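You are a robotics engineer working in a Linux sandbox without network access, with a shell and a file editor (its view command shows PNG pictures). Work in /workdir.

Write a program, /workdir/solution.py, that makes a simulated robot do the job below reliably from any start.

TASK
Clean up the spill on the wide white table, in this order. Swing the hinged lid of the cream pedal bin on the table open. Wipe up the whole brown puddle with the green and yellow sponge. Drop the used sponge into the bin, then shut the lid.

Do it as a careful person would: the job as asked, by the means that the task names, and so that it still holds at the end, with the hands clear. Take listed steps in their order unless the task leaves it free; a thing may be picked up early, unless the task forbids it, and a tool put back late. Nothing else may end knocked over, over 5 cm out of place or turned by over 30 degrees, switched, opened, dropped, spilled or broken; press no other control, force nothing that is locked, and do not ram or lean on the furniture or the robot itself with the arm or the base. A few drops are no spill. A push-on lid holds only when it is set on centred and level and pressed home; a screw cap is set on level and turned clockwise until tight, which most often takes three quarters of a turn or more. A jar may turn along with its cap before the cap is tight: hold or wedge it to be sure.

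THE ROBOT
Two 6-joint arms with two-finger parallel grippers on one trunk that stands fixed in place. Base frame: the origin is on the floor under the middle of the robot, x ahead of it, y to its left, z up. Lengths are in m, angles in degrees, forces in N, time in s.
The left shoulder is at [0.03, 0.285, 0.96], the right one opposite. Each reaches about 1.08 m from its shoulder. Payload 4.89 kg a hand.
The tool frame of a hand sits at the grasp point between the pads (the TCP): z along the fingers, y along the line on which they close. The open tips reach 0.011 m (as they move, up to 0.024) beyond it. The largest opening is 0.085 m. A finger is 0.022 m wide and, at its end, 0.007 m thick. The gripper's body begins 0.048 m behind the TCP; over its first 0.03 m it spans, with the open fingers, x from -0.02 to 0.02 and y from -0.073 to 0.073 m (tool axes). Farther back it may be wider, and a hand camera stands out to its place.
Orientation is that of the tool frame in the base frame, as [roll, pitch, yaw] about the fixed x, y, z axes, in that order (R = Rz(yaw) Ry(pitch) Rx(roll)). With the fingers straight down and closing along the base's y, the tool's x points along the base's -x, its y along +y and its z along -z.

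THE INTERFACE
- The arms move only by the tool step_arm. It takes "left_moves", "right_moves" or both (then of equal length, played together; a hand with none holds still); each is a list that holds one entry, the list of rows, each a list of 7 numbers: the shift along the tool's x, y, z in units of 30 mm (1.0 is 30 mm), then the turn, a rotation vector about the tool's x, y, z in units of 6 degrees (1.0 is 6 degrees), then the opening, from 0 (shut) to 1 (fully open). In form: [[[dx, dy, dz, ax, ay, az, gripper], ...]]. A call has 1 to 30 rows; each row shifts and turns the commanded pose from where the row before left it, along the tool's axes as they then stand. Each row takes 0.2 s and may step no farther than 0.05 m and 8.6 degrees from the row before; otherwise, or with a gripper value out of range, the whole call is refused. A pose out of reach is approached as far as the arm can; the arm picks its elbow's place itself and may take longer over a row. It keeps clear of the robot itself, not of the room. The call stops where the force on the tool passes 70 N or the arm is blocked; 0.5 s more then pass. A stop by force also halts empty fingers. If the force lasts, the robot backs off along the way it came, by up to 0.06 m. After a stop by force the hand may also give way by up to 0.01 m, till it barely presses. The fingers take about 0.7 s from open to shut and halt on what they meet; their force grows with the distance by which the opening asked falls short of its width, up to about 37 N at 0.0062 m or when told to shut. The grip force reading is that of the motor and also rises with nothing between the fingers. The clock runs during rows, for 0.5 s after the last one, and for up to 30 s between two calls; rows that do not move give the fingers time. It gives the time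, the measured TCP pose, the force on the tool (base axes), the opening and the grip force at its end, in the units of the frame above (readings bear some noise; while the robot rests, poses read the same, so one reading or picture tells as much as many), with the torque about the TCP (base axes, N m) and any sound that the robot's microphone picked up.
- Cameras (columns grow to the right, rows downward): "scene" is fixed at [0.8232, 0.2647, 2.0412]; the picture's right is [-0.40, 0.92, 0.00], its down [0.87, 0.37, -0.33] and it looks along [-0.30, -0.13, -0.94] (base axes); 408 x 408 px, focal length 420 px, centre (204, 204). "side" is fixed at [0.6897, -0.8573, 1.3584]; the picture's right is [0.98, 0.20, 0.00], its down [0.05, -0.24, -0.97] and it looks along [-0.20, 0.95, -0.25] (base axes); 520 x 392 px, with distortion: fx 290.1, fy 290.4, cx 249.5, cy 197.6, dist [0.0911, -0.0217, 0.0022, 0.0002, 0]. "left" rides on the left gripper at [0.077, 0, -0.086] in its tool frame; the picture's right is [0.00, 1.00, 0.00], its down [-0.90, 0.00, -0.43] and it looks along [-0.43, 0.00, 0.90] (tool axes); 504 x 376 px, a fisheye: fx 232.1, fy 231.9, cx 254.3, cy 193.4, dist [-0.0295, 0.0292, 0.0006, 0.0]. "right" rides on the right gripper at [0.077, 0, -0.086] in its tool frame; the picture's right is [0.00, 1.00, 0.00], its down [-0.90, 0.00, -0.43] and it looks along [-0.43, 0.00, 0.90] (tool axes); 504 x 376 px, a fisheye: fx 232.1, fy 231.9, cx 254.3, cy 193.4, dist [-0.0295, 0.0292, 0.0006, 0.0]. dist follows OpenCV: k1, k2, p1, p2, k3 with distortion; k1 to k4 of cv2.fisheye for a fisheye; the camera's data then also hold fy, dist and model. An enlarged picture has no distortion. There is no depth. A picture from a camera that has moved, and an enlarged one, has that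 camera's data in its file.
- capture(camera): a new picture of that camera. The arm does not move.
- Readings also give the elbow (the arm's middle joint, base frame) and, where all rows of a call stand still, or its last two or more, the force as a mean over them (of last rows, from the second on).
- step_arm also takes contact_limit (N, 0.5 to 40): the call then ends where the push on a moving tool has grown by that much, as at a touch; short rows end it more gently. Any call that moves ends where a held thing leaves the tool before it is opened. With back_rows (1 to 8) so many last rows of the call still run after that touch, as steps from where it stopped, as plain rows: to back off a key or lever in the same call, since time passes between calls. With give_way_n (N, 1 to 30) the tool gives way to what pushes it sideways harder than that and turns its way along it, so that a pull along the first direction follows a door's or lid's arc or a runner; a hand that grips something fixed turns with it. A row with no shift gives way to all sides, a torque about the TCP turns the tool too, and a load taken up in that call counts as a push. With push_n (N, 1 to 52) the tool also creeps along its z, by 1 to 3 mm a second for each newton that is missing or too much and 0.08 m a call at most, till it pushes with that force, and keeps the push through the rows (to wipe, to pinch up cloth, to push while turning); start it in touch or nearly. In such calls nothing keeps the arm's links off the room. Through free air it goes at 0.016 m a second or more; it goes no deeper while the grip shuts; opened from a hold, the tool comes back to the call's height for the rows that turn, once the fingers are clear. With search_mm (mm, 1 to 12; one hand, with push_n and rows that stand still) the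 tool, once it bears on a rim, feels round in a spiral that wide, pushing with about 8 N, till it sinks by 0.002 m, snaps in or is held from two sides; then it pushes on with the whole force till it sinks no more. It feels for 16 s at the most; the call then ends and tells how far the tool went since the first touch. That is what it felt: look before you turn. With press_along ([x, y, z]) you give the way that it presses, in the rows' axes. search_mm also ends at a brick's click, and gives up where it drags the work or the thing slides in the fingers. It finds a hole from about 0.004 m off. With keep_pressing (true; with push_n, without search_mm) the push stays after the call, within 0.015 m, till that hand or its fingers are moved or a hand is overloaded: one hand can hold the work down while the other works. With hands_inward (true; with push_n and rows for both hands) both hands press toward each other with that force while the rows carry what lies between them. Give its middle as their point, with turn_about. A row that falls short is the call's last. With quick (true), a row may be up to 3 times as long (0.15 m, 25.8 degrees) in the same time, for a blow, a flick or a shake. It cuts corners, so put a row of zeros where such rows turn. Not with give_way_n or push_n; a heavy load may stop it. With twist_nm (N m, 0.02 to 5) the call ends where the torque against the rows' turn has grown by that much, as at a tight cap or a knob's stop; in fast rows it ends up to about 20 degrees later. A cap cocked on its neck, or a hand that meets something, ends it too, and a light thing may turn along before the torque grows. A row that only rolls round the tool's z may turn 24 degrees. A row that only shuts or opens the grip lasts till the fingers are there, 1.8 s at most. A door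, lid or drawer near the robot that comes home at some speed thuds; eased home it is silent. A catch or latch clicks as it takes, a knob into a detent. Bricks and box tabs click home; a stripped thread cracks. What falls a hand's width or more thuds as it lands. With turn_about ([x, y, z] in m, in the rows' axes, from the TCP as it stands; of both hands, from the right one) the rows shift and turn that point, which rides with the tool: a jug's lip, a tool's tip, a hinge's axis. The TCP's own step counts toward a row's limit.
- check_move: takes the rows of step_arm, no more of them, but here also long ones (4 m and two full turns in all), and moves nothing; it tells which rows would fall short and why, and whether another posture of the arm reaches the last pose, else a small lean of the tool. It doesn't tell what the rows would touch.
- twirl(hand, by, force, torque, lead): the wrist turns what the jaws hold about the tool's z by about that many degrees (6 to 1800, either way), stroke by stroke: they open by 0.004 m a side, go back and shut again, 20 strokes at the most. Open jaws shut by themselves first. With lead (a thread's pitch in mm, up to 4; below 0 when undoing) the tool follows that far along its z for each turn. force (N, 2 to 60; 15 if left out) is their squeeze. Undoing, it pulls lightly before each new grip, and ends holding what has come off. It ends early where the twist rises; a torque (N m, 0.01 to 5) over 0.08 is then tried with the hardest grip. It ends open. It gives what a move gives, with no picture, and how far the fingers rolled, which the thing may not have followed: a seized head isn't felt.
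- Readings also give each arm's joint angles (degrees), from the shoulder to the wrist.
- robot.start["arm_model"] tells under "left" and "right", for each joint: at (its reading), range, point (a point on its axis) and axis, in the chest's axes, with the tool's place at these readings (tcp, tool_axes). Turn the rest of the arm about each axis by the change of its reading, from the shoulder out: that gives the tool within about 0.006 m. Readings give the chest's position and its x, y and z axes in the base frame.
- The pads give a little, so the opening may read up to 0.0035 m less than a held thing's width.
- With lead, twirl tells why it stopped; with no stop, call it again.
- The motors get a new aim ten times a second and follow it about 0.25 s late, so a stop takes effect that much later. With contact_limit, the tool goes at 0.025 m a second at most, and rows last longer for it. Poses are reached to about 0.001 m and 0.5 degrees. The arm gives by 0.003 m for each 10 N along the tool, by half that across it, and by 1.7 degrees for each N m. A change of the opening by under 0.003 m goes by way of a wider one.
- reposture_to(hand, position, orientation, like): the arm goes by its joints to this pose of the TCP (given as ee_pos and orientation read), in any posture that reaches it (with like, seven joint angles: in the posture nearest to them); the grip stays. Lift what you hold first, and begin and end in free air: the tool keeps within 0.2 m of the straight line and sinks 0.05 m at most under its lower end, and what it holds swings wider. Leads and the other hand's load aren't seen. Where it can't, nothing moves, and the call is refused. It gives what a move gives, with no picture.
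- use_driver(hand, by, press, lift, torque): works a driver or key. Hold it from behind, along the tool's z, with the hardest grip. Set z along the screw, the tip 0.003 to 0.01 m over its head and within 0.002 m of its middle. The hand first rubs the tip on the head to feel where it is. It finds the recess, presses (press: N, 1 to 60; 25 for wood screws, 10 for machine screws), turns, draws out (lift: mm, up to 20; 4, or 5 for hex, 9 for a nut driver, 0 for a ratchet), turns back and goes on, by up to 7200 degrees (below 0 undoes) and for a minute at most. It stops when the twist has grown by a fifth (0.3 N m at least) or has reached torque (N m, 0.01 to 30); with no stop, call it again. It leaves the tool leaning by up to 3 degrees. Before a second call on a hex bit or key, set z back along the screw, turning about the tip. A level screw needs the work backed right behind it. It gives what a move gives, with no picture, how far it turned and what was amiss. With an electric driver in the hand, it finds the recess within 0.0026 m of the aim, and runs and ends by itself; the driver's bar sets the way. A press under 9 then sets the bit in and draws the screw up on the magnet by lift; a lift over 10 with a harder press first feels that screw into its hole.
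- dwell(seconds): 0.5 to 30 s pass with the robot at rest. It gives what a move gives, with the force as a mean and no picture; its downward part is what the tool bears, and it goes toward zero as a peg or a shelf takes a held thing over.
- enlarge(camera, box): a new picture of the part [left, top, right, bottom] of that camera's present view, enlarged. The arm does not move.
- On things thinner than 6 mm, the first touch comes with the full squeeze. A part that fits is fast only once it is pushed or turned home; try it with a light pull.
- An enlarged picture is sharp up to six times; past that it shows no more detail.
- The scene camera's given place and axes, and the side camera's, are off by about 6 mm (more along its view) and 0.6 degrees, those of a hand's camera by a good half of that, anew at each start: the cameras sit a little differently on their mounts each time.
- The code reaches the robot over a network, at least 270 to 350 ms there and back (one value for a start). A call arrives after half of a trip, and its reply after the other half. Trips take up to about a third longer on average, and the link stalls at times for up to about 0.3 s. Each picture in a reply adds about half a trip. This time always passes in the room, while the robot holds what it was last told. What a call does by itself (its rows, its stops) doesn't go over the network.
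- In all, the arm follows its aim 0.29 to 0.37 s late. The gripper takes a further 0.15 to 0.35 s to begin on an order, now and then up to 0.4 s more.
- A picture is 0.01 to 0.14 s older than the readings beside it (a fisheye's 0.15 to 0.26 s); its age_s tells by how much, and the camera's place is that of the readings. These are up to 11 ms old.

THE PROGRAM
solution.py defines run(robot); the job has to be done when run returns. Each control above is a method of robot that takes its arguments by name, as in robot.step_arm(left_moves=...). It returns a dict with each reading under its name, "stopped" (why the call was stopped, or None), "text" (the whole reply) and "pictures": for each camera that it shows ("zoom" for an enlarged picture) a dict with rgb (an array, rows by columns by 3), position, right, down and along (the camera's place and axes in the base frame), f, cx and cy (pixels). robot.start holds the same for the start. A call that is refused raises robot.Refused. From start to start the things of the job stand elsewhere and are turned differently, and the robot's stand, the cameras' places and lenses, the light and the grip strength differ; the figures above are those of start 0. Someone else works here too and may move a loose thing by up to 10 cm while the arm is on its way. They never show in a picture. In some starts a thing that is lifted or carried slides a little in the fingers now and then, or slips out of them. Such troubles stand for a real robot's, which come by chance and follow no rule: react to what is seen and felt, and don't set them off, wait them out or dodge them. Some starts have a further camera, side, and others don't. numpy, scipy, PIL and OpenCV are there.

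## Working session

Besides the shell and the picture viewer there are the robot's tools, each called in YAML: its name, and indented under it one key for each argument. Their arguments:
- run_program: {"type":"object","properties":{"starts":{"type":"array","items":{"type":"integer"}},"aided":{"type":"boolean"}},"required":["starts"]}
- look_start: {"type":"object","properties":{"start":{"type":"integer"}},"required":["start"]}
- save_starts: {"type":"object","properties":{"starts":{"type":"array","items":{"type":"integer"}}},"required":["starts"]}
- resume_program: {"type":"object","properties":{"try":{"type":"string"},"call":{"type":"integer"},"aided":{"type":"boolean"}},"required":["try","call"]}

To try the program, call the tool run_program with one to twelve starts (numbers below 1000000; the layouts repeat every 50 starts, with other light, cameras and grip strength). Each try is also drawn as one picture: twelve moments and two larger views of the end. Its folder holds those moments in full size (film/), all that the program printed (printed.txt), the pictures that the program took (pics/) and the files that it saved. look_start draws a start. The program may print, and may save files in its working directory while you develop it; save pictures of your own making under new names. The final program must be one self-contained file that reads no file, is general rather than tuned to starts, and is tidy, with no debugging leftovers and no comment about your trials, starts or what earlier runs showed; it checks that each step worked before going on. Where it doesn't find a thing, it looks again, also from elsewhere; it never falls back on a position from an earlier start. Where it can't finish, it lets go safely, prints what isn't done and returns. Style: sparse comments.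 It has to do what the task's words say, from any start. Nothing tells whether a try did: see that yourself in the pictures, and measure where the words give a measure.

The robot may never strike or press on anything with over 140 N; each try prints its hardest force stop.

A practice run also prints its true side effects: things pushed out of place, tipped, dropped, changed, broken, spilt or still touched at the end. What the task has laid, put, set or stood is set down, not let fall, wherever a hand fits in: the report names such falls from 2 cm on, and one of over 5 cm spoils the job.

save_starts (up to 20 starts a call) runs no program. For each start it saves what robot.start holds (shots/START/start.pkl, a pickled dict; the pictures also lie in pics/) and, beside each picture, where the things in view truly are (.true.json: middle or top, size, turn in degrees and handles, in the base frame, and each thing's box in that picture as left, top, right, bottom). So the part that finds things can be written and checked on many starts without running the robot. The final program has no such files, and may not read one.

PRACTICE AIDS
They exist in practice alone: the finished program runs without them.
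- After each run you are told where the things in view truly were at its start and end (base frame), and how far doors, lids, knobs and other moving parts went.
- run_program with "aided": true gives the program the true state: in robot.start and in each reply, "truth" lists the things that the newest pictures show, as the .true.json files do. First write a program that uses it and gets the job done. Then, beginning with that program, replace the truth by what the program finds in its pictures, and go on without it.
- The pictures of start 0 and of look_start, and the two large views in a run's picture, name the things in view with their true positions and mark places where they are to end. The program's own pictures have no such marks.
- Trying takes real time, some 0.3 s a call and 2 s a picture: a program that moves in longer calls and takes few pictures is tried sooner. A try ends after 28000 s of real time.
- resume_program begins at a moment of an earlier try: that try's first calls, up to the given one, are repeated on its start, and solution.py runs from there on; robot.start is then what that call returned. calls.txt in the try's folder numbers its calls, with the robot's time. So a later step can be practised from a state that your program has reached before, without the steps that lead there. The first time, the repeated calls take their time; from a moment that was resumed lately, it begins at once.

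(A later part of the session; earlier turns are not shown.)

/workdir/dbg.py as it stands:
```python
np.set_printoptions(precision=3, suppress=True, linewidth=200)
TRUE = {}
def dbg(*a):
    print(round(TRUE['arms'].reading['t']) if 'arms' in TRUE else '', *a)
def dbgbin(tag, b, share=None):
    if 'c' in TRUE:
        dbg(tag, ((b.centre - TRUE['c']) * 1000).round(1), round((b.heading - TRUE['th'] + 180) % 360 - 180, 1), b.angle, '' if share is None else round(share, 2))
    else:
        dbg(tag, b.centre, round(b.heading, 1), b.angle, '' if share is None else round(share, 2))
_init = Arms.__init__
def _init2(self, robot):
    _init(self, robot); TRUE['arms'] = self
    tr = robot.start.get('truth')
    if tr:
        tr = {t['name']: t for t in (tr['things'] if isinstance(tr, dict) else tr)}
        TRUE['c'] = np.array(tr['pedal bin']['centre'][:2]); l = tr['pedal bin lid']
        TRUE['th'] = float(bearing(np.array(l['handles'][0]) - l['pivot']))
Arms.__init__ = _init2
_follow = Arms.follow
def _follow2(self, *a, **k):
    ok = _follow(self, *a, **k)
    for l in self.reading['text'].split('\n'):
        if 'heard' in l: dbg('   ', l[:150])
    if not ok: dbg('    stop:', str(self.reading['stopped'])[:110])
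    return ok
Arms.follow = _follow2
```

View /workdir/v/m.png

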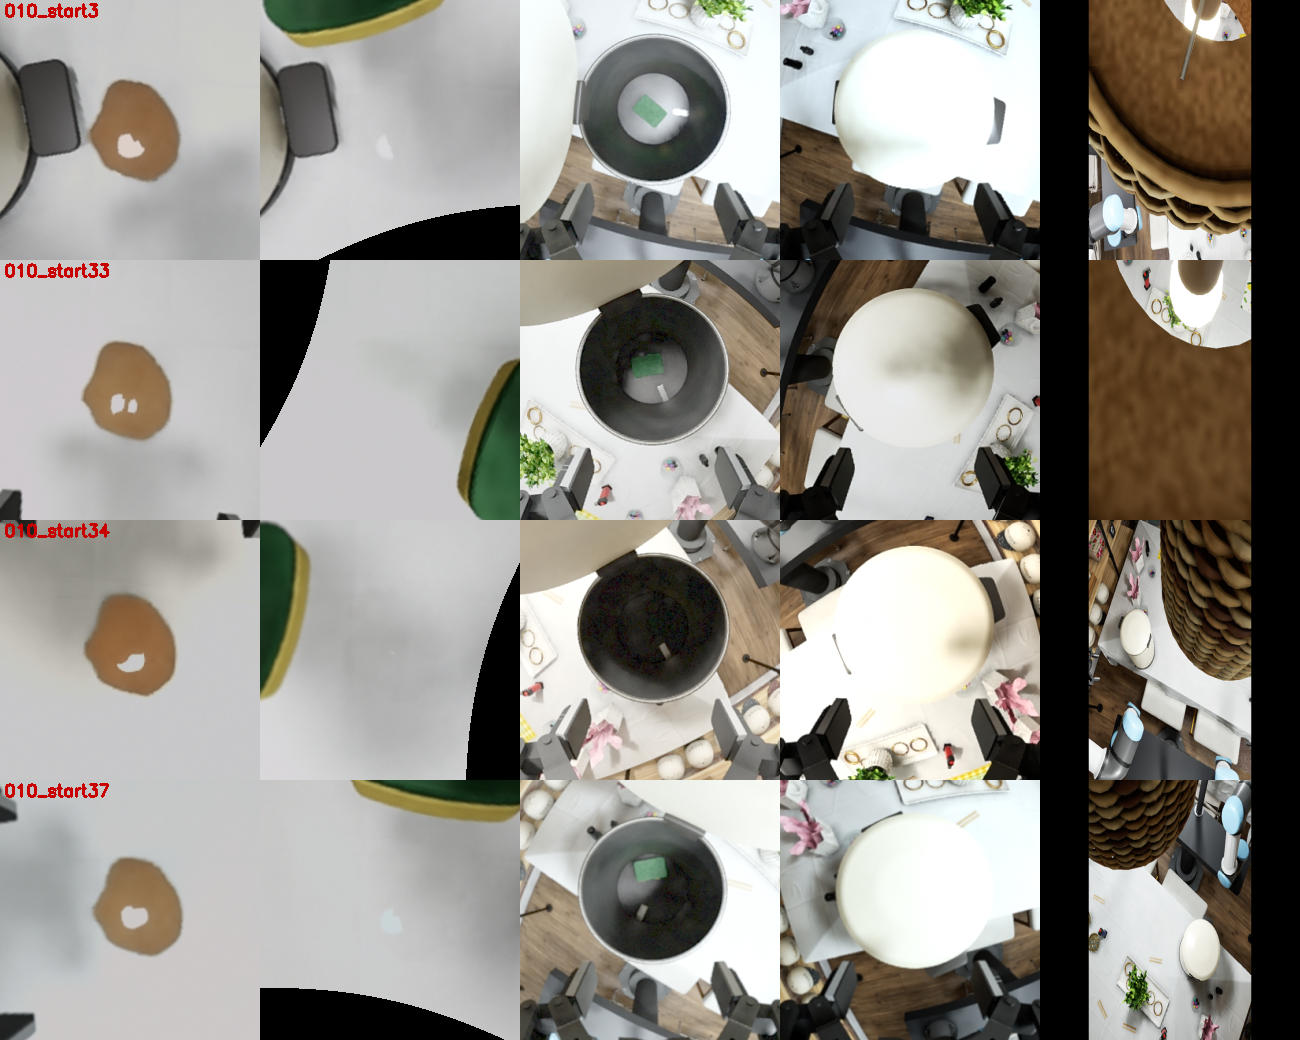

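```bash
cd /workdir && ls && cat build.sh && wc -l p1.py p2.py p3.py p4.py dbg.py && cat p1.py
```

```text
build.sh
chk.py
dbg.py
ds.py
e1.py
e2.py
e3.py
e4.py
e5.py
e6.py
ed.py
feas.py
kin.py
lay.py
lib0.py
mock.py
mont.py
mp.py
p1.py
p1_old.py
p2.py
p3.py
p4.py
pics
pr.sh
runs
shots
solution.py
start0
summ.py
t1.py
t2.py
t3.py
t4.py
t5.py
t6.py
t7.py
t8.py
t9.py
v
#!/bin/bash
# concatenate development files into solution.py
python3 - "$@" <<'P'
import sys,re
o=''
for f in sys.argv[1:]:
    t=open(f).read().split("if __name__==")[0]
    o+=re.sub(r'^from (lib0|kin|feas|p1|p2|p3|p4) import \*\n','',t,flags=re.M)+'\n'
open('solution.py','w').write(o)
P
  518 p1.py
   71 p2.py
  289 p3.py
  349 p4.py
   26 dbg.py
 1253 total
"""Open the pedal bin, wipe up the puddle, drop the sponge into the bin and shut the lid.

Lengths are in metres and angles in degrees, in the base frame unless named otherwise.
"""
from dataclasses import dataclass, replace

import cv2
import numpy as np
from scipy.ndimage import binary_fill_holes, map_coordinates
from scipy.optimize import minimize
from scipy.spatial.transform import Rotation

UP = np.array([0.0, 0.0, 1.0])

# Sizes of the things of the job.
TABLE_Z, TABLE_FRONT = 0.745, 0.47
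SPONGE_LENGTH, SPONGE_WIDTH, SPONGE_HEIGHT = 0.09, 0.06, 0.032
BIN_RADIUS, RIM_Z, HINGE_Z = 0.126, 1.09, 1.094
TAB_Z, TAB_REACH, TAB_HALF_WIDTH = 1.096, 0.145, 0.0375
LID_OPEN = 90.0

# Sizes and joint ranges of the arms.
SIDE = {"left": 1, "right": -1}
OTHER = {"left": "right", "right": "left"}
UPPER_ARM, FOREARM, WRIST_OFFSET, WRIST_LINK, HAND_LENGTH = 0.425, 0.392, 0.134, 0.1, 0.242
JOINT_MIN = np.array([-170.0, -95.0, 2.0, -66.0, -170.0, -175.0])
JOINT_MAX = np.array([170.0, 112.0, 164.0, 273.0, 170.0, 175.0])
FULL_OPENING, FINGER_TIP = 0.085, 0.023
CAMERA_AT, CAMERA_TILT = np.array([0.077, 0.0, -0.086]), 25.5

# How the work is done.
CAGE_OPENING, STAND_OFF = 0.04, 0.055
GRASP_Z, HOVER_Z = TABLE_Z + 0.03, TABLE_Z + 0.195
SQUEEZE = 0.7  # share of the sponge's width that is left between the fingers
WIPE_FORCE, WIPE_MARGIN = 2.5, 0.018


class Failed(Exception):
    """A step of the job could not be done."""


class NoWay(Failed):
    """An arm has no free way to a pose."""


# ---------------------------------------------------------------- geometry

def sin(degrees):
    return np.sin(np.radians(degrees))


def cos(degrees):
    return np.cos(np.radians(degrees))


def norm(v):
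    return np.linalg.norm(v, axis=-1)


def dot(a, b):
    return (a * b).sum(-1)


def col(a):
    return np.asarray(a, float)[..., None]


def vec(*parts):
    return np.stack(np.broadcast_arrays(*parts), -1).astype(float)


def ramp(x, start, end):
    return np.clip((np.asarray(x, float) - start) / (end - start), 0, 1)


def level(heading):
    return vec(cos(heading), sin(heading), 0)


def bearing(v):
    return np.degrees(np.arctan2(v[..., 1], v[..., 0]))


def tool_axes(z, y):
    return np.stack(np.broadcast_arrays(np.cross(y, z), y, z), -1)


def turned(v, axis, angle):
    return (v * col(cos(angle)) + np.cross(axis, v) * col(sin(angle))
            + axis * col(dot(axis, v) * (1 - cos(angle))))


def pointing_down(yaw, lean=0.0, toward=0.0):
    """Tool axes with the camera on the side `yaw` and the fingers leaning toward a heading."""
    axis = level(np.add(toward, -90))
    return tool_axes(turned(-UP, axis, lean), turned(level(np.add(yaw, -90)), axis, lean))


def outside(*gaps):
    """Signed distance to a solid, from the distances beyond each of its faces."""
    gaps = vec(*gaps)
    return norm(np.maximum(gaps, 0)) + np.minimum(gaps.max(-1), 0)


# ---------------------------------------------------------------- arm model

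def shoulder(hand):
    return np.array([0.06, 0.42 * SIDE[hand], 0.96])


def joints_for(hand, position, axes):
    """Joint angles in the elbow-up posture; NaN where the pose is out of reach."""
    side, x, z = SIDE[hand], axes[..., 0], axes[..., 2]
    wrist = position - HAND_LENGTH * z - shoulder(hand)
    with np.errstate(invalid="ignore", divide="ignore"):
        swing = bearing(wrist) + side * np.degrees(np.arcsin(WRIST_OFFSET / norm(wrist[..., :2])))
        ahead, across = level(swing), level(swing + 90)
        link = np.cross(z, across)
        link /= col(norm(link))
        end = wrist - WRIST_LINK * link
        far, high = dot(end, ahead), end[..., 2]
        elbow = np.arccos((far ** 2 + high ** 2 - UPPER_ARM ** 2 - FOREARM ** 2) / (2 * UPPER_ARM * FOREARM))
        lift = np.arctan2(far, high) - np.arctan2(FOREARM * np.sin(elbow), UPPER_ARM + FOREARM * np.cos(elbow))
        pitch = lift + elbow - np.arctan2(-link[..., 2], dot(link, ahead))
        yaw = np.arccos(np.clip(-side * dot(z, across), -1, 1))
        roll = side * np.arctan2(dot(np.cross(link, x), z), -dot(link, x))
    q = np.degrees(vec(-side * np.radians(swing), lift, elbow, pitch, yaw, roll))
    q[..., 3] = (q[..., 3] + 76) % 360 - 76
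    return q


def arm_frames(hand, q):
    """Tool position and axes, and the arm's joint places and directions."""
    side = SIDE[hand]
    ahead, across = level(-side * q[..., 0]), level(90 - side * q[..., 0])
    slope = q[..., 1] + q[..., 2]
    elbow = shoulder(hand) + UPPER_ARM * (col(sin(q[..., 1])) * ahead + col(cos(q[..., 1])) * UP)
    end = elbow + FOREARM * (col(sin(slope)) * ahead + col(cos(slope)) * UP)
    link = turned(ahead, across, slope - q[..., 3])
    z = col(sin(q[..., 4])) * np.cross(across, link) - side * col(cos(q[..., 4])) * across
    x = turned(-link, z, -side * q[..., 5])
    position = end - side * WRIST_OFFSET * across + WRIST_LINK * link + HAND_LENGTH * z
    return position, tool_axes(z, np.cross(z, x)), (elbow, end, -side * across, link)


def tool_pose(hand, q):
    return arm_frames(hand, q)[:2]


def arm_spheres(hand, q):
    """Spheres that cover the upper arm, the forearm and the wrist, as (centres, radii) each."""
    position, axes, (elbow, end, inward, link) = arm_frames(hand, q)
    root, bend = shoulder(hand) + 0 * elbow, end + WRIST_OFFSET * inward
    upper = [root - 0.1 * UP, root] + [root + k * (elbow - root) + 0.138 * inward for k in np.linspace(0, 1, 7)]
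    fore = [elbow + k * (end - elbow) for k in np.linspace(0, 1, 8)]
    wrist = [end - 0.02 * inward, end + 0.065 * inward, bend - 0.025 * link, bend + 0.04 * link]
    wrist += [position - k * axes[..., 2] for k in (0.265, 0.21)]
    return [(np.stack(part, -2), np.full(len(part), radius))
            for part, radius in ((upper, 0.068), (fore, 0.055), (wrist, 0.05))]


def hand_spheres(position, axes, opening, fingers=True, sponge=False):
    half = opening / 2
    parts = [(0, 0, -0.17, 0.045), (0, 0, -0.135, 0.045), (0, 0, -0.1, 0.042),
             (0.082, 0, -0.097, 0.033), (0.05, 0, -0.125, 0.025)]
    for s in (-1, 1):
        parts.append((0, s * (0.03 + half / 2), -0.072, 0.026))
        if fingers:
            parts += [(0, s * (half + 0.013), -0.036, 0.022), (0, s * (half + 0.003), -0.008, 0.013),
                      (0, s * (half + 0.003), 0.011, 0.013)]
        if sponge:
            parts += [(x, s * 0.014, 0.018, 0.022) for x in (-0.028, 0, 0.028)]
    parts = np.array(parts)
    return position[..., None, :] + parts[:, :3] @ np.swapaxes(axes, -1, -2), parts[:, 3]


def joined(parts):
    return np.concatenate([p[0] for p in parts], -2), np.concatenate([p[1] for p in parts])


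def gap_between(a, b):
    return (norm(a[0][..., :, None, :] - b[0][..., None, :, :]) - a[1][:, None] - b[1]).min((-1, -2))


def posture_ease(q):
    """1 or more for a relaxed posture, 0 at the margin of a joint limit or a singularity."""
    ease = np.minimum.reduce([(np.minimum(q - JOINT_MIN, JOINT_MAX - q).min(-1) - 4) / 20,
                              (q[..., 2] - 12) / 25, (78 - abs(q[..., 4] - 90)) / 25])
    return np.nan_to_num(ease, nan=-9)


# ---------------------------------------------------------------- room model

def lid_top(radius):
    """Height of the lid's upper face over the middle of the tab."""
    return np.where(radius < BIN_RADIUS + 0.002, 0.011 + 0.018 * (1 - (radius / BIN_RADIUS) ** 2), 0.003)


@dataclass(frozen=True)
class Bin:
    centre: np.ndarray
    heading: float  # from the hinge to the tab
    angle: float = 0.0

    def lid_frame(self):
        """Middle of the lid, and its axes: toward the tab, along the hinge, out of its top."""
        front, across = level(self.heading), level(self.heading + 90)
        out, top = turned(front, -across, self.angle), turned(UP, -across, self.angle)
        hinge = vec(*self.centre, HINGE_Z) - BIN_RADIUS * front
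        return hinge + BIN_RADIUS * out + (TAB_Z - HINGE_Z) * top, tool_axes(top, across)

    def distance(self, points):
        offset, z = points - vec(*self.centre, 0), points[..., 2]
        front, across = offset @ level(self.heading), abs(offset @ level(self.heading + 90))
        wall = outside(abs(np.hypot(front, across) - 0.12) - 0.008, z - HINGE_Z)
        pedal = outside(abs(front - 0.15) - 0.028, across - 0.048, z - 0.8)
        hinge = outside(abs(front + 0.128) - 0.014, across - 0.04, abs(z - 1.08) - 0.03)
        middle, axes = self.lid_frame()
        r, t, n = np.moveaxis((points - middle[..., None, :]) @ axes, -1, 0)
        radius = np.hypot(r, t)
        lid = outside(radius - BIN_RADIUS, -n - 0.004, n - lid_top(np.minimum(radius, BIN_RADIUS)))
        tab = outside(abs(r - 0.13) - 0.016, abs(t) - TAB_HALF_WIDTH, abs(n) - 0.003)
        return np.minimum.reduce([wall, pedal, hinge, lid, tab])


@dataclass(frozen=True)
class Room:
    """What one arm has to keep clear of."""
    hand: str
    bin: Bin
    other_arm: tuple
    opening: float = FULL_OPENING
    sponge: bool = False
    fingers: bool = True
    work_spots: tuple = ()  # where the hand may come down
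    lowest: float = TABLE_Z - 0.05

    def bounds(self, points):
        x, y, z = np.moveaxis(points, -1, 0)
        floor = 0.88 + 0.12 * ramp(x, 0.7, 0.9)
        for spot in self.work_spots:
            floor = np.minimum(floor, self.lowest + 2 * np.maximum(norm(points[..., :2] - spot) - 0.13, 0))
        mast = outside(abs(x + 0.07) - 0.07, abs(y) - 0.04 - 0.08 * ramp(z, 1.3, 1.4), z - 1.6)
        return np.minimum.reduce([z - floor, 1.79 - z, 0.95 - abs(y), mast])

    def clearance(self, q):
        upper, fore, wrist = arm_spheres(self.hand, q)
        position, axes = tool_pose(self.hand, q)
        hand = hand_spheres(position, axes, self.opening, self.fingers, self.sponge)
        centres, radii = moving = joined([(upper[0][..., 3:, :], upper[1][3:]), fore, wrist, hand])
        gaps = [(np.minimum(self.bounds(centres), self.bin.distance(centres)) - radii).min(-1),
                gap_between(moving, self.other_arm) - 0.03,
                gap_between(joined([wrist, hand]), upper) - 0.01, gap_between(hand, fore) - 0.005]
        if self.sponge:  # keep it over the table in case it slips
            gaps.append(np.maximum(position[..., 0] - TABLE_FRONT - 0.03, 0.01 * ramp(position[..., 0], 0.4, 0.5)))
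        return np.nan_to_num(np.minimum.reduce(gaps), nan=-1)

    def ease(self, q):
        """Up to 1 with room to spare and a relaxed posture, 0 or less where the arm should not go."""
        return np.minimum(np.minimum(posture_ease(q), 1), (self.clearance(q) - 0.008) / 0.03)


def whole_arm(hand, q):
    return joined(arm_spheres(hand, q) + [hand_spheres(*tool_pose(hand, q), FULL_OPENING)])


# ---------------------------------------------------------------- planning

def best_poses(room, low, high, build, samples=3000):
    """Search parameters for the pose sequence that the arm follows with the most room to spare.

    build(parameters) gives positions, axes, an ease of its own and a cost. Returns the
    candidates that work, best first, as (score, parameters).
    """
    rng = np.random.default_rng(0)
    low, high = np.array(low, float), np.array(high, float)
    kept, kept_scores, kept_ease = np.empty((0, len(low))), np.empty(0), np.empty(0)
    trial = rng.uniform(low, high, (samples, len(low)))
    for spread in (0.15, 0.1, 0.06, 0.03, 0):
        position, axes, ease, cost = build(trial)
        q = joints_for(room.hand, position, axes)
        ease = np.minimum(np.minimum(ease, 1), posture_ease(q).min(1))
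        jump = np.nan_to_num(abs(np.diff(q, axis=1))).max((1, 2), initial=0)
        ease = np.minimum(ease, (45 - jump) / 15)
        pick = np.argsort(cost - ease)[:max(300, 4000 // q.shape[1])]
        ease = np.minimum(ease[pick], room.ease(q[pick]).min(1))
        kept, kept_ease = np.vstack([kept, trial[pick]]), np.append(kept_ease, ease)
        kept_scores = np.append(kept_scores, ease - cost[pick] - (ease <= 0))
        order = np.argsort(-kept_scores)
        seeds = kept[rng.choice(order[:40], samples // 3)]
        trial = np.clip(seeds + spread * (high - low) * rng.normal(size=seeds.shape), low, high)
    return [(kept_scores[i], kept[i]) for i in order if kept_ease[i] > 0]


def between(start, end, step):
    count = int(abs(end - start).max() / step) + 1
    return start + col(np.linspace(0, 1, count + 1)) * (end - start)


def find_path(room, start, goal):
    """Joint waypoints from start to goal that keep clear of the room, or None."""
    ends = np.array([start, goal])
    end_gap, end_ease = room.clearance(ends) - 0.003, posture_ease(ends) - 0.02

    def is_free(a, b):
        q = between(a, b, 1.5)
        leeway = ramp(abs(q[:, None] - ends).max(-1), 4, 20)
        gap = np.minimum((end_gap + 0.04 * leeway).min(1), 0.03)
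        ease = np.minimum((end_ease + 0.3 * leeway).min(1), 0.2)
        return (posture_ease(q) >= ease).all() and (room.clearance(q) >= gap).all()

    def trace(tree, index):
        return [] if index is None else trace(tree, tree[index][1]) + [tree[index][0]]

    def nearest(tree, q):
        return int(norm((np.array([node[0] for node in tree]) - q) * [2, 2, 1.5, 1, 1, 0.5]).argmin())

    if is_free(start, goal):
        return [start, goal]
    rng = np.random.default_rng(0)
    low, high = ends.min(0) - 45, ends.max(0) + 45
    trees = [[(start, None)], [(goal, None)]]
    for attempt in range(2500):
        grown, other = trees[attempt % 2], trees[1 - attempt % 2]
        aim = rng.uniform(low, high)
        parent = nearest(grown, aim)
        q = grown[parent][0]
        q = q + (aim - q) * min(1, rng.uniform(8, 35) / abs(aim - q).max())
        if not is_free(grown[parent][0], q):
            continue
        grown.append((q, parent))
        meet = nearest(other, q)
        if is_free(q, other[meet][0]):
            path = trace(grown, len(grown) - 1) + trace(other, meet)[::-1]
            break
    else:
        return None
    path = path[::-1] if attempt % 2 else path
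    for _ in range(60):
        if len(path) == 2:
            break
        i, j = sorted(rng.choice(len(path) - 1, 2, replace=False))
        a, b = (path[k] + rng.uniform() * (path[k + 1] - path[k]) for k in (i, j))
        if is_free(a, b):
            path = path[:i + 1] + [a, b] + path[j + 1:]
    short = [0]
    while short[-1] < len(path) - 1:
        i = short[-1]
        short.append(next(j for j in range(len(path) - 1, i, -1) if j == i + 1 or is_free(path[i], path[j])))
    return [path[i] for i in short]


def cage_poses(bin_, style, shutting, angle, slack=0.0, back=0.0):
    """Poses with the lid's tab loose between the fingers, and the play that it has there.

    style holds the hand's turn and pitch against the shut and the open lid, its roll against the
    open lid and the camera's side. The lid lies on the lower finger at slack 0 and is midway
    between the fingers at 0.5; back draws the hand off along the fingers. For shutting, the
    upper finger reaches the tab too, to push the lid over its balance.
    """
    turn0, turn1, pitch0, pitch1, roll, side = np.moveaxis(style[..., None], -2, 0)
    part = np.asarray(angle) / LID_OPEN
    turn, pitch = turn0 + part * (turn1 - turn0), pitch0 + part * (pitch1 - pitch0)
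    ahead = vec(-cos(turn), sin(turn), 0)
    z = col(cos(pitch)) * ahead - col(sin(pitch)) * UP
    y = turned(col(sin(pitch)) * ahead + col(cos(pitch)) * UP, z, part * roll)
    pad = np.array([(x, 0, -d) for x in (-0.011, 0, 0.011) for d in np.linspace(0, 0.06, 16)])
    pad = pad @ np.swapaxes(tool_axes(z, y), -1, -2)
    lower, upper = (pad + s * CAGE_OPENING / 2 * y[..., None, :] for s in (-1, 1))

    both = shutting * ramp(angle, 15, 60)
    lead = (2 * both * (pitch < 0) - 1) * CAGE_OPENING / 2 * sin(pitch)
    t = -(0.018 + lead) * sin(turn) - 0.01 * sin(2 * turn)
    depth = BIN_RADIUS + 0.0055
    r_lower, r_upper = ((np.sqrt(np.maximum(depth ** 2 - (f[..., 1] + col(t)) ** 2, 0)) - f[..., 0]).max(-1)
                        for f in (lower, upper))
    tip = vec(r_lower + both * np.minimum(r_upper - r_lower, 0), t, 0)

    def over_lid(finger):
        r, t, n = np.moveaxis(finger + tip[..., None, :], -1, 0)
        radius = np.hypot(r, t)
        return (radius < BIN_RADIUS + 0.002) | ((r < TAB_REACH + 0.002) & (abs(t) < TAB_HALF_WIDTH + 0.002)), n, radius

    covered, n, _ = over_lid(lower)
    support = np.where(covered, n, -0.1).max(-1) + 0.003
    covered, n, radius = over_lid(upper)
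    play = np.where(covered, n - lid_top(radius), 0.04).min(-1) - support
    tip[..., 2] = -support - slack * play
    middle, lid = replace(bin_, angle=np.asarray(angle, float)).lid_frame()
    local = tip - z * col(FINGER_TIP + np.asarray(back))
    return middle + (lid @ local[..., None])[..., 0], lid @ tool_axes(z, y * col(np.where(side < 0, -1, 1))), play


def lid_styles(room, shutting):
    """Ways in which this hand can swing the lid all the way, best first."""
    angle = np.array([0, 0, *np.linspace(0, LID_OPEN, 10), LID_OPEN])
    slack = np.array([0.5, 0.5] + [0] * 10 + [0.5])
    back = np.array([STAND_OFF] + [0] * 11 + [STAND_OFF])

    def build(style):
        position, axes, play = cage_poses(room.bin, style, shutting, angle, slack, back)
        twist = abs(style[:, 1] - style[:, 0]) / 2 + abs(style[:, 2:4]).sum(1) + 1.5 * abs(style[:, 4])
        return position, axes, (play.min(1) - 0.012) / 0.012, twist / 250

    swinging = replace(room, bin=replace(room.bin, angle=angle), opening=CAGE_OPENING, fingers=False)
    return best_poses(swinging, [-85, -85, 0, -50, -30, -1], [85, 85, 35, 35, 30, 1], build)


def drop_pose(bin_, choice):
    """The pose with the held sponge over the bin's mouth."""
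    off, heading, height, yaw, lean, toward = np.moveaxis(choice, -1, 0)
    axes = pointing_down(yaw, lean, toward)
    sponge = vec(*bin_.centre, RIM_Z) + col(off) * level(heading) + col(height) * UP
    return sponge - 0.02 * axes[..., 2], axes


def drop_choices(room):
    def build(choice):
        position, axes = drop_pose(room.bin, choice[:, None])
        cost = 8 * choice[:, 0] + 3 * abs(choice[:, 2]) + choice[:, 4] / 300
        return position, axes, (0.45 - abs(axes[:, 0, 2, 1])) / 0.25, cost

    holding = replace(room, opening=FULL_OPENING, sponge=True)
    return best_poses(holding, [0, -270, -0.02, -270, 0, -180], [0.045, 270, 0.15, 270, 80, 180], build, 20000)


def view_pose(room, target, choice):
    """The pose in which the hand's camera sees the target above the fingers and what they hold."""
    distance, yaw, lean, toward = np.moveaxis(choice, -1, 0)
    sight = pointing_down(yaw, lean, toward)
    y = sight[..., 1]
    axes = tool_axes(turned(sight[..., 2], y, CAMERA_TILT - (30 if room.sponge else 14)), y)
    return target - col(distance) * sight[..., 2] - axes @ CAMERA_AT, axes


def view_choices(room, start, target, near, along, right=None):
    """Views of the target from a distance of near or more, best with the camera's axes as given."""
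    def build(choice):
        position, axes = view_pose(room, target, choice[:, None])
        sight = pointing_down(*choice[:, 1:].T)
        way = np.nan_to_num(abs(joints_for(room.hand, position, axes)[:, 0] - start)).max(-1)
        turn = way / 600 if right is None else norm(sight[..., 1] - right)
        return position, axes, 1, 1.5 * norm(sight[..., 2] - along) + choice[:, 0] - near + turn

    return best_poses(room, [near, -270, 0, -270], [near + 0.17, 270, 50, 270], build, 4500)


def grasp_pose(sponge, choice, z):
    """The pose with the fingers across the sponge's width, at the height z."""
    yaw, lean, toward = np.moveaxis(choice, -1, 0)
    yaw = sponge.heading + 180 * np.round((yaw - sponge.heading) / 180)
    axes = pointing_down(yaw, lean, toward)
    return vec(*sponge.centre, z) - 0.015 * axes[..., 2] * [1, 1, 0], axes


def grasp_choices(room, sponge):
    def build(choice):
        choice[:, 0] = sponge.heading + 180 * np.round((choice[:, 0] - sponge.heading) / 180)
        position, axes = grasp_pose(sponge, choice[:, None], np.array([HOVER_Z, GRASP_Z]))
        camera = position[:, 0] + axes[:, 0] @ CAMERA_AT
        outward = ramp(camera[:, 0], 0.7, 1.0) + ramp(abs(camera[:, 1]), 0.45, 0.75)
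        return position, axes, 1, choice[:, 1] / 12 + outward

    return best_poses(replace(room, work_spots=(sponge.centre,)), [-270, 0, -180], [270, 18, 180], build, 1500)


def sweep(spots, yaw, width):
    """Points of lanes on which the sponge, moving across its length, passes over all the spots."""
    u, v = spots @ level(yaw)[:2], spots @ level(yaw + 90)[:2]

    def ends(values, reach, least):
        middle, half = (values.min() + values.max()) / 2, max(np.ptp(values) / 2 - reach, least)
        return middle - half, middle + half

    first, last = ends(u, SPONGE_LENGTH / 2 - WIPE_MARGIN, 0)
    corners = []
    for lane in np.linspace(first, last, int(np.ceil((last - first) / 0.035)) + 1):
        covered = v[abs(u - lane) < SPONGE_LENGTH / 2]
        if len(covered):
            stroke = ends(covered, width / 2 - WIPE_MARGIN - 0.005, 0.02)[::1 if len(corners) % 4 else -1]
            corners += [lane * level(yaw) + end * level(yaw + 90) + GRASP_Z * UP for end in stroke]
    return np.vstack([between(a, b, 0.01)[:-1] for a, b in zip(corners, corners[1:])] + [corners[-1]])


def wiping_choices(room, start, spots, width, gap):
    """Round trips that wipe the spots twice, with their tool axes; the sponge stays gap away from the bin."""
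    outline = np.array([(x, y, 0) for x in np.linspace(-0.5, 0.5, 5) for y in (-0.55, 0, 0.55)])
    room = replace(room, sponge=False, work_spots=(spots.mean(0),))
    choices = []
    for yaw in range(-180, 180, 10):
        path, axes = sweep(spots, yaw, width), pointing_down(yaw)
        footprint = path[:, None] + (outline * [SPONGE_LENGTH, width, 0]) @ axes.T
        excess = np.maximum(gap - room.bin.distance(footprint).min(1), 0)
        path += col(excess) * level(bearing(path - vec(*room.bin.centre, 0)))
        q = joints_for(room.hand, path + col([[0], [0.5], [1]]) * (HOVER_Z - GRASP_Z) * UP, axes)
        ease = room.ease(q)
        entry = (ease.min(0) + norm(path[:, :2] - room.bin.centre)).argmax()
        ease = min(ease[0].min(), ease[:, entry].min())
        if ease > 0:
            tour = np.vstack([path[entry:], path[-2::-1], path[1:entry + 1]])
            choices.append((ease - 20 * excess.max() - abs(q[2, entry] - start).max() / 600, (tour, axes)))
    return sorted(choices, key=lambda choice: -choice[0])


def laying_place(places, giver, taker=None):
    """The best place and tool axes for one arm to lay the sponge down, and for another to take it."""
    axes = pointing_down(np.arange(0, 360, 20))
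    best, best_score = None, -np.inf
    for place in places:
        position = vec(*place, np.array([[GRASP_Z], [HOVER_Z]]))
        ease, *other = (replace(room, work_spots=(place,)).ease(joints_for(room.hand, position, axes)).min(0)
                        for room in (giver, taker) if room)
        for either_way in other:
            ease = np.minimum(ease, np.maximum(either_way, np.roll(either_way, len(axes) // 2)))
        score = ease.max() - 2 * abs(place[0] - TABLE_FRONT - 0.14)
        if ease.max() > 0 and score > best_score:
            best, best_score = (place, axes[ease.argmax()]), score
    return best
```

```bash
cd /workdir && cat p2.py p3.py
```

```text
from p1 import *


# ---------------------------------------------------------------- moving

class Arms:
    """The robot's arms, moved through poses in the base frame."""

    def __init__(self, robot):
        self.robot = robot
        self.reading = robot.start
        self.aim = {hand: self.pose(hand) for hand in SIDE}
        self.opening = {hand: min(self.reading[f"{hand}_opening"], FULL_OPENING) for hand in SIDE}

    def pose(self, hand):
        axes = Rotation.from_euler("xyz", self.reading[f"{hand}_orientation"], degrees=True).as_matrix()
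        return np.array(self.reading[f"{hand}_ee_pos"]), axes

    def joints(self, hand):
        return np.delete(self.reading[f"{hand}_joint angles"], 2)

    def follow(self, hand, poses, step=0.045, turn=8.0, **options):
        """Go through the poses in straight lines. False if the robot stopped on the way."""
        position, axes = self.aim[hand]
        rows = []
        for next_position, next_axes in poses:
            shift, spin = next_position - position, Rotation.from_matrix(axes.T @ next_axes).as_rotvec(degrees=True)
            count = max(1, int(np.ceil(max(norm(shift) / step, norm(spin) / turn))))
            for _ in range(count):
                row = [*(shift @ axes / count / 0.03), *(spin / count / 6), self.opening[hand] / FULL_OPENING]
                rows.append([float(value) for value in row])
                axes = axes @ Rotation.from_rotvec(spin / count, degrees=True).as_matrix()
            position, axes = next_position, next_axes
        for first in range(0, len(rows), 30):
            self.reading = self.robot.step_arm(**{f"{hand}_moves": [rows[first:first + 30]]}, **options)
            if self.reading["stopped"]:
                self.aim[hand] = self.pose(hand)
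                return False
        on_course = "push_n" not in options and self.is_at(hand, (position, axes), 0.0025, 0.8)
        self.aim[hand] = (position, axes) if on_course else self.pose(hand)
        return True

    def is_at(self, hand, pose, distance=0.008, angle=3.0):
        position, axes = self.pose(hand)
        twist = np.degrees(Rotation.from_matrix(axes.T @ pose[1]).magnitude())
        return norm(position - pose[0]) < distance and twist < angle

    def shift(self, hand, by, **options):
        position, axes = self.aim[hand]
        return self.follow(hand, [(position + by, axes)], **options)

    def grip(self, hand, opening):
        if opening != self.opening[hand]:
            self.opening[hand] = opening
            self.follow(hand, [self.aim[hand]] * 2)

    def follow_joints(self, hand, path):
        poses = []
        for start, end in zip(path, path[1:]):
            q = between(start, end, 0.25)
            position, axes = tool_pose(hand, q)
            spin = Rotation.from_matrix(np.swapaxes(axes[:-1], 1, 2) @ axes[1:]).magnitude()
            effort = np.maximum(norm(np.diff(position, axis=0)) / 0.042, np.maximum(np.degrees(spin), 0.25) / 7.5)
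            total = np.cumsum(effort)
            marks = np.linspace(0, total[-1], int(np.ceil(total[-1])) + 1)[1:]
            picked = np.minimum(np.searchsorted(total, marks) + 1, len(q) - 1)
            poses += [(position[i], axes[i]) for i in [*picked, -1]]
        return self.follow(hand, poses[:-1], step=0.049, turn=8.5)

    def capture(self, camera):
        return self.robot.capture(camera=camera)["pictures"][camera]
from p2 import *


# ---------------------------------------------------------------- seeing

class View:
    """A picture of a hand's fisheye camera, with the robot's own parts masked out."""

    def __init__(self, picture, own_parts):
        self.camera = picture
        self.eye = np.asarray(picture["position"], float)
        self.axes = np.array([picture["right"], picture["down"], picture["along"]], float)
        self.rgb = picture["rgb"].astype(np.float32)
        self.grey = self.rgb.mean(2)
        rows, columns = np.indices(self.grey.shape)
        lens = np.hypot(columns - picture["cx"], rows - picture["cy"]) < 1.05 * picture["f"]
        mask = lens.astype(np.uint8)
        for centre, radius in zip(*own_parts):
            way = centre - self.eye
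            if norm(way) > 1.2 * radius and way @ self.axes[2] > 0:
                way, size = way / norm(way), np.degrees(np.arcsin(radius / norm(way)))
                side = np.cross(way, self.axes[2] + [0.01, 0.02, 0])
                rim = turned(turned(way, side / norm(side), size), way, np.arange(0, 360, 20))
                cv2.fillPoly(mask, [self.pixel(self.eye + rim).round().astype(np.int32)], 0)
        self.usable = mask.astype(np.float32)
        self.white = self.table_colour()

    def table_colour(self):
        plain = (self.usable > 0) & (np.ptp(self.rgb, axis=2) < 0.2 * self.grey + 1)
        plain &= self.grey >= np.percentile(self.grey[plain], 50)
        return np.median(self.rgb[plain], 0)

    def pixel(self, points):
        x, y, z = np.moveaxis((points - self.eye) @ self.axes.T, -1, 0)
        radius = np.hypot(x, y) + 1e-9
        angle = np.arctan2(radius, z)
        scale = angle * np.polyval([*self.camera["dist"][::-1], 1], np.minimum(angle, 1.5) ** 2) / radius
        return vec(self.camera["f"] * scale * x + self.camera["cx"] - 0.5,
                   self.camera["fy"] * scale * y + self.camera["cy"] - 0.5)

    def sample(self, image, points):
        return map_coordinates(image, np.moveaxis(self.pixel(points), -1, 0)[::-1], order=1)

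    def shows(self, points):
        return self.sample(self.usable, points) > 0.99

    def plan_view(self, centre, half, step, height):
        """Points of a level grid, their colours against the table's white, and which are in sight."""
        x, y = np.meshgrid(*(np.arange(c - h, c + h, step) for c, h in zip(centre, half)), indexing="ij")
        points = vec(x, y, height)
        colours = vec(*(self.sample(self.rgb[..., k], points) for k in range(3))) / self.white
        return points, colours, self.shows(points)


def hsv(colours):
    return np.moveaxis(cv2.cvtColor(colours.astype(np.float32), cv2.COLOR_RGB2HSV), -1, 0)


def sponge_colours(colours):
    """Masks of the sponge's green and of its yellow."""
    hue, saturation, value = hsv(colours)
    return ((hue > 62) & (hue < 175) & (saturation > 0.3) & (value > 0.07),
            (hue > 39) & (hue <= 62) & (saturation > 0.38) & (value > 0.15))


def behind_bin(points, eye, centre):
    start, way = points[..., :2] - centre, eye - points
    a, b = dot(way[..., :2], way[..., :2]), dot(start, way[..., :2])
    spread = b * b - a * (dot(start, start) - (BIN_RADIUS - 0.003) ** 2)
    entry = (-b - np.sqrt(np.maximum(spread, 0))) / a
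    return (spread > 0) & (entry > 0) & (entry < 1) & (points[..., 2] + entry * way[..., 2] < 1.1)


def ring_edges(is_open, margin):
    """Pairs of a dark and a light point of the bin, in its own frame, that don't show its heading."""
    def ring(radius, z):
        return radius * level(np.arange(0, 360, 8)) + z * UP

    pairs = [(ring(BIN_RADIUS, 1.086), ring(BIN_RADIUS, 1.076 - 2 * margin)),
             (ring(BIN_RADIUS, 0.762), ring(BIN_RADIUS, 0.782 + 3 * margin))]
    if is_open:
        pairs.append((ring(0.112 - margin, 1.092), ring(0.121, 1.092)))
    else:
        pairs.append((ring(BIN_RADIUS, 1.088), ring(BIN_RADIUS - margin, 1.098 + margin)))
    return np.concatenate(pairs, 1)


def box_edges(near, far, half_width, z, margin):
    """Dark and light points along the front and the sides of a level plate."""
    across, along = np.linspace(-1, 1, 9) * (half_width - 0.008), np.linspace(near, far - 0.006, 3)
    edge = np.vstack([vec(far, across, z), vec(along, half_width, z), vec(along, -half_width, z)])
    out = np.repeat([[1, 0, 0], [0, 1, 0], [0, -1, 0]], [9, 3, 3], 0)
    return np.array([edge - margin * out, edge + margin * out])


def heading_edges(is_open, margin):
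    """Such pairs on the pedal, the hinge and the shut lid's tab."""
    side = np.repeat([-1, 1], 3)
    height = np.tile([1.06, 1.066, 1.072], 2)[:, None] * UP
    turn = np.degrees(margin / BIN_RADIUS)
    back, rim = level(np.linspace(167, 193, 7)), level(np.linspace(-14, 14, 9))
    pairs = [box_edges(0.14, 0.176, 0.046, 0.787, 2 * margin + 0.002),
             [0.129 * level(180 + side * (17.5 - turn)) + height, 0.127 * level(180 + side * (17.5 + turn)) + height],
             [0.13 * back + (1.06 + 2 * margin) * UP, BIN_RADIUS * back + (1.05 - 2 * margin) * UP]]
    if is_open:
        pairs += [[0.128 * back + 1.101 * UP, 0.128 * back + 1.14 * UP]] * 2
    else:
        pairs += [box_edges(0.131, TAB_REACH + 0.001, TAB_HALF_WIDTH, TAB_Z - 0.001, margin),
                  [(BIN_RADIUS + margin) * rim + 1.099 * UP, (BIN_RADIUS - margin) * rim + 1.101 * UP]]
    return np.concatenate(pairs, 1)


def edge_match(view, poses, edges):
    """For bin poses (x, y, heading): the summed contrast at the edges, and how many are in sight."""
    x, y, heading = np.moveaxis(np.asarray(poses, float)[..., None, None], -3, 0)
    r, t, z = np.moveaxis(edges, -1, 0)
    points = vec(x + r * cos(heading) - t * sin(heading), y + r * sin(heading) + t * cos(heading), z)
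    seen = (view.shows(points) & ~behind_bin(points, view.eye, vec(x, y))).all(-2)
    dark, light = np.moveaxis(view.sample(view.grey, points), -2, 0)
    contrast = np.tanh(3 * (light - dark) / (0.5 * view.white.mean() + light))
    return (contrast * seen).sum(-1), seen.sum(-1)


def best_match(views, xs, ys, headings, edges):
    poses = np.stack(np.meshgrid(xs, ys, headings, indexing="ij"), -1).reshape(-1, 3)
    chunks = np.array_split(poses, len(poses) // 2000 + 1)
    scores = [sum(edge_match(view, chunk, edges)[0] for view in views) for chunk in chunks]
    return poses[np.concatenate(scores).argmax()]


def search_bin(views, angle):
    """The likeliest rough place and heading of the bin anywhere on the table."""
    pose = best_match(views, np.arange(0.45, 1.0, 0.008), np.arange(-0.7, 0.75, 0.008), [0],
                      ring_edges(angle > 0, 0.006))
    return orient_bin(views, Bin(pose[:2], 0.0, angle))


def orient_bin(views, guess):
    """The bin with the heading that suits the views best, each view with a small shift of its own."""
    is_open, near = guess.angle > 0, np.arange(-0.015, 0.016, 0.005)
    places = guess.centre + np.array([(x, y) for x in near for y in near])
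    headings = np.arange(-180, 180, 3)
    poses = vec(places[:, :1], places[:, 1:], headings)
    rings = np.array([edge_match(view, poses[:, :1], ring_edges(is_open, 0.004))[0] for view in views])
    marks = np.array([edge_match(view, poses, heading_edges(is_open, 0.004))[0] for view in views])
    best = (rings + marks).max(1).sum(0).argmax()
    return Bin(places[(rings + marks).sum(0)[:, best].argmax()], headings[best], guess.angle)


def fit_bin(view, guess):
    """The bin's exact pose near a guess."""
    is_open = guess.angle > 0
    (x, y), near = guess.centre, np.arange(-0.021, 0.022, 0.003)
    turns = np.arange(-12, 13, 3) * (not is_open)
    rough, fine = (np.concatenate([ring_edges(is_open, m), heading_edges(is_open, m)], 1) for m in (0.004, 0.002))
    pose = best_match([view], x + near, y + near, guess.heading + turns, rough)
    pose = minimize(lambda p: -edge_match(view, p, fine)[0], pose, method="Nelder-Mead",
                    options={"initial_simplex": pose + np.vstack([[0, 0, 0], np.diag([0.002, 0.002, 2])]),
                             "xatol": 0.01, "fatol": 0.01}).x
    return Bin(pose[:2], pose[2], guess.angle)


def support(view, bin_, edges):
    """How clearly the view shows these edges of the bin, up to 1; NaN if too few are in sight."""
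    total, count = edge_match(view, [*bin_.centre, bin_.heading], edges(bin_.angle > 0, 0.004))
    return total / count if count >= 10 else np.nan


def mouth_darkness(view, bin_):
    """The share of the bin's mouth that is dark: nearly all when it is open, none when it is shut."""
    points = vec(*bin_.centre, RIM_Z) + np.concatenate([r * level(np.arange(0, 360, 10)) for r in (0.08, 0.1)])
    grey = view.sample(view.grey, points)[view.shows(points)]
    return (grey < 0.3 * view.white.mean()).mean() if len(grey) > 20 else np.nan


def sponge_in_bin(view, bin_):
    """Whether the sponge shows in the bin, whose inside may be nearly black."""
    points, colours, seen = view.plan_view(bin_.centre, (0.11, 0.11), 0.002, RIM_Z)
    inside = seen & (norm(points[..., :2] - bin_.centre) < 0.105)
    green, yellow = sponge_colours(cv2.GaussianBlur(colours, (0, 0), 1.5) * 8 + 0.02)
    return ((green | yellow) & inside).sum() > 40


@dataclass(frozen=True)
class Sponge:
    centre: np.ndarray
    heading: float  # of its long side
    width: float
    height: float

    def is_like(self, other):
        return (norm(self.centre - other.centre) < 0.03 and abs(sin(self.heading - other.heading)) < 0.35
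                and self.width == other.width)


def find_sponge(view):
    """Match the outline of the sponge, lying flat or on its edge, to green and yellow patches."""
    green, yellow = sponge_colours(view.rgb / view.white)
    mask = cv2.morphologyEx((green | yellow).astype(np.uint8), cv2.MORPH_CLOSE, np.ones((3, 3), np.uint8))
    count, labels = cv2.connectedComponents(mask)
    step = 0.003
    grid = vec(*np.meshgrid(np.arange(0.4, 1.1, step), np.arange(-0.9, 0.9, step)), TABLE_Z + 0.02)
    patches = map_coordinates(labels, np.moveaxis(view.pixel(grid), -1, 0)[::-1], order=0)
    areas = np.bincount(patches.ravel(), minlength=count) * step ** 2
    corners = np.array([(x, y, z) for x in (-0.5, 0.5) for y in (-0.5, 0.5) for z in (0, 1)])
    best, best_fit = None, 0.75
    for label in np.flatnonzero((areas > 0.002) & (areas < 0.016)):
        pixels = np.argwhere(labels == label)[:, ::-1]
        outline = cv2.convexHull(np.float32(pixels[:, None] + corners[::2, :2]).reshape(-1, 2))
        if green[labels == label].mean() < 0.04:
            continue

        def misfit(pose, size):
            axes = tool_axes(UP, level(pose[2] + 90))
            box = vec(*pose[:2], TABLE_Z) + (corners * size) @ axes.T
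            hull = cv2.convexHull(np.float32(view.pixel(box)))
            shared = cv2.intersectConvexConvex(hull, outline)[0]
            return -shared / (cv2.contourArea(hull) + cv2.contourArea(outline) - shared)

        solid = min(1, len(pixels) / cv2.contourArea(outline) / 0.95)
        middle = grid[patches == label].mean(0)[:2]
        for width, height, handicap in ((SPONGE_WIDTH, SPONGE_HEIGHT, 0), (SPONGE_HEIGHT, SPONGE_WIDTH, 0.04)):
            size = np.array([SPONGE_LENGTH - 0.002, width - 0.001, height])
            for heading in (0, 45, 90, 135):
                start = np.array([*middle, heading])
                simplex = start + np.vstack([[0, 0, 0], np.diag([0.005, 0.005, 15])])
                fit = minimize(misfit, start, (size,), "Nelder-Mead",
                               options={"initial_simplex": simplex, "xatol": 0.05, "fatol": 1e-4})
                if -fit.fun * solid - handicap > best_fit:
                    best, best_fit = Sponge(fit.x[:2], fit.x[2], width, height), -fit.fun * solid - handicap
    return best


def brown(colours):
    hue, saturation, value = hsv(colours)
    return (hue > 8) & (hue < 39) & (saturation > 0.17) & (value > 0.35)


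def white(colours):
    _, saturation, value = hsv(colours)
    return (saturation < 0.15) & (value > 0.45)


def bare_places(views, bin_):
    """Points (x, y) near the robot with room for the sponge, where nothing else lies on the table."""
    bare = False
    for view in views:
        points, colours, seen = view.plan_view((TABLE_FRONT + 0.16, 0), (0.16, 0.5), 0.005, TABLE_Z)
        sponge = cv2.dilate(np.logical_or(*sponge_colours(colours)).astype(np.uint8), np.ones((7, 7))) > 0
        bare = bare | ((white(colours) | sponge) & seen & ~behind_bin(points, view.eye, bin_.centre))
    disc = cv2.getStructuringElement(cv2.MORPH_ELLIPSE, (27, 27))
    roomy = cv2.erode(bare.astype(np.uint8), disc, borderValue=0) > 0
    return points[13::8, ::8][roomy[13::8, ::8]][:, :2]


def find_puddle(view, bin_):
    """Points (x, y) of the broad brown patch that lies on the white table, or None."""
    step = 0.002
    points, colours, seen = view.plan_view((0.7, 0), (0.32, 0.75), step, TABLE_Z)
    seen &= ~behind_bin(points, view.eye, bin_.centre)
    mask = binary_fill_holes(brown(colours) & seen).astype(np.uint8)  # glare leaves holes
    table = white(colours) & seen
    disc = cv2.getStructuringElement(cv2.MORPH_ELLIPSE, (11, 11))
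    count, labels = cv2.connectedComponents(cv2.morphologyEx(mask, cv2.MORPH_OPEN, disc))
    best, best_score = None, 0.001
    for label in range(1, count):
        core = (labels == label).astype(np.uint8)
        grown = cv2.dilate(core, disc) > 0
        around = (cv2.dilate(core, disc, iterations=2) > 0) & ~grown
        patch = grown & (mask > 0)
        score = patch.sum() * step ** 2 * table[around].mean() ** 4
        if score > best_score and np.median(colours[patch].max(1)) > 0.5:
            best, best_score = points[patch][:, :2], score
    return best


def wet_spots(view, puddle, bin_):
    """Brown points where the puddle was or next to it; None if part of that place is out of sight."""
    step = 0.0015
    points, colours, seen = view.plan_view(puddle.mean(0), np.ptp(puddle, axis=0) / 2 + 0.05, step, TABLE_Z)
    seen &= ~behind_bin(points, view.eye, bin_.centre)
    place = np.zeros(seen.shape, np.uint8)
    cells = np.int32(np.round((puddle - points[0, 0, :2]) / step))[:, ::-1]
    cv2.fillConvexPoly(place, cv2.convexHull(np.ascontiguousarray(cells)), 1)
    if seen[place > 0].mean() < 0.98:
        return None
    place = cv2.dilate(place, cv2.getStructuringElement(cv2.MORPH_ELLIPSE, (35, 35))) > 0
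    stain = (brown(colours) & seen & place).astype(np.uint8)
    return points[cv2.morphologyEx(stain, cv2.MORPH_OPEN, np.ones((2, 2), np.uint8)) > 0][:, :2]
```

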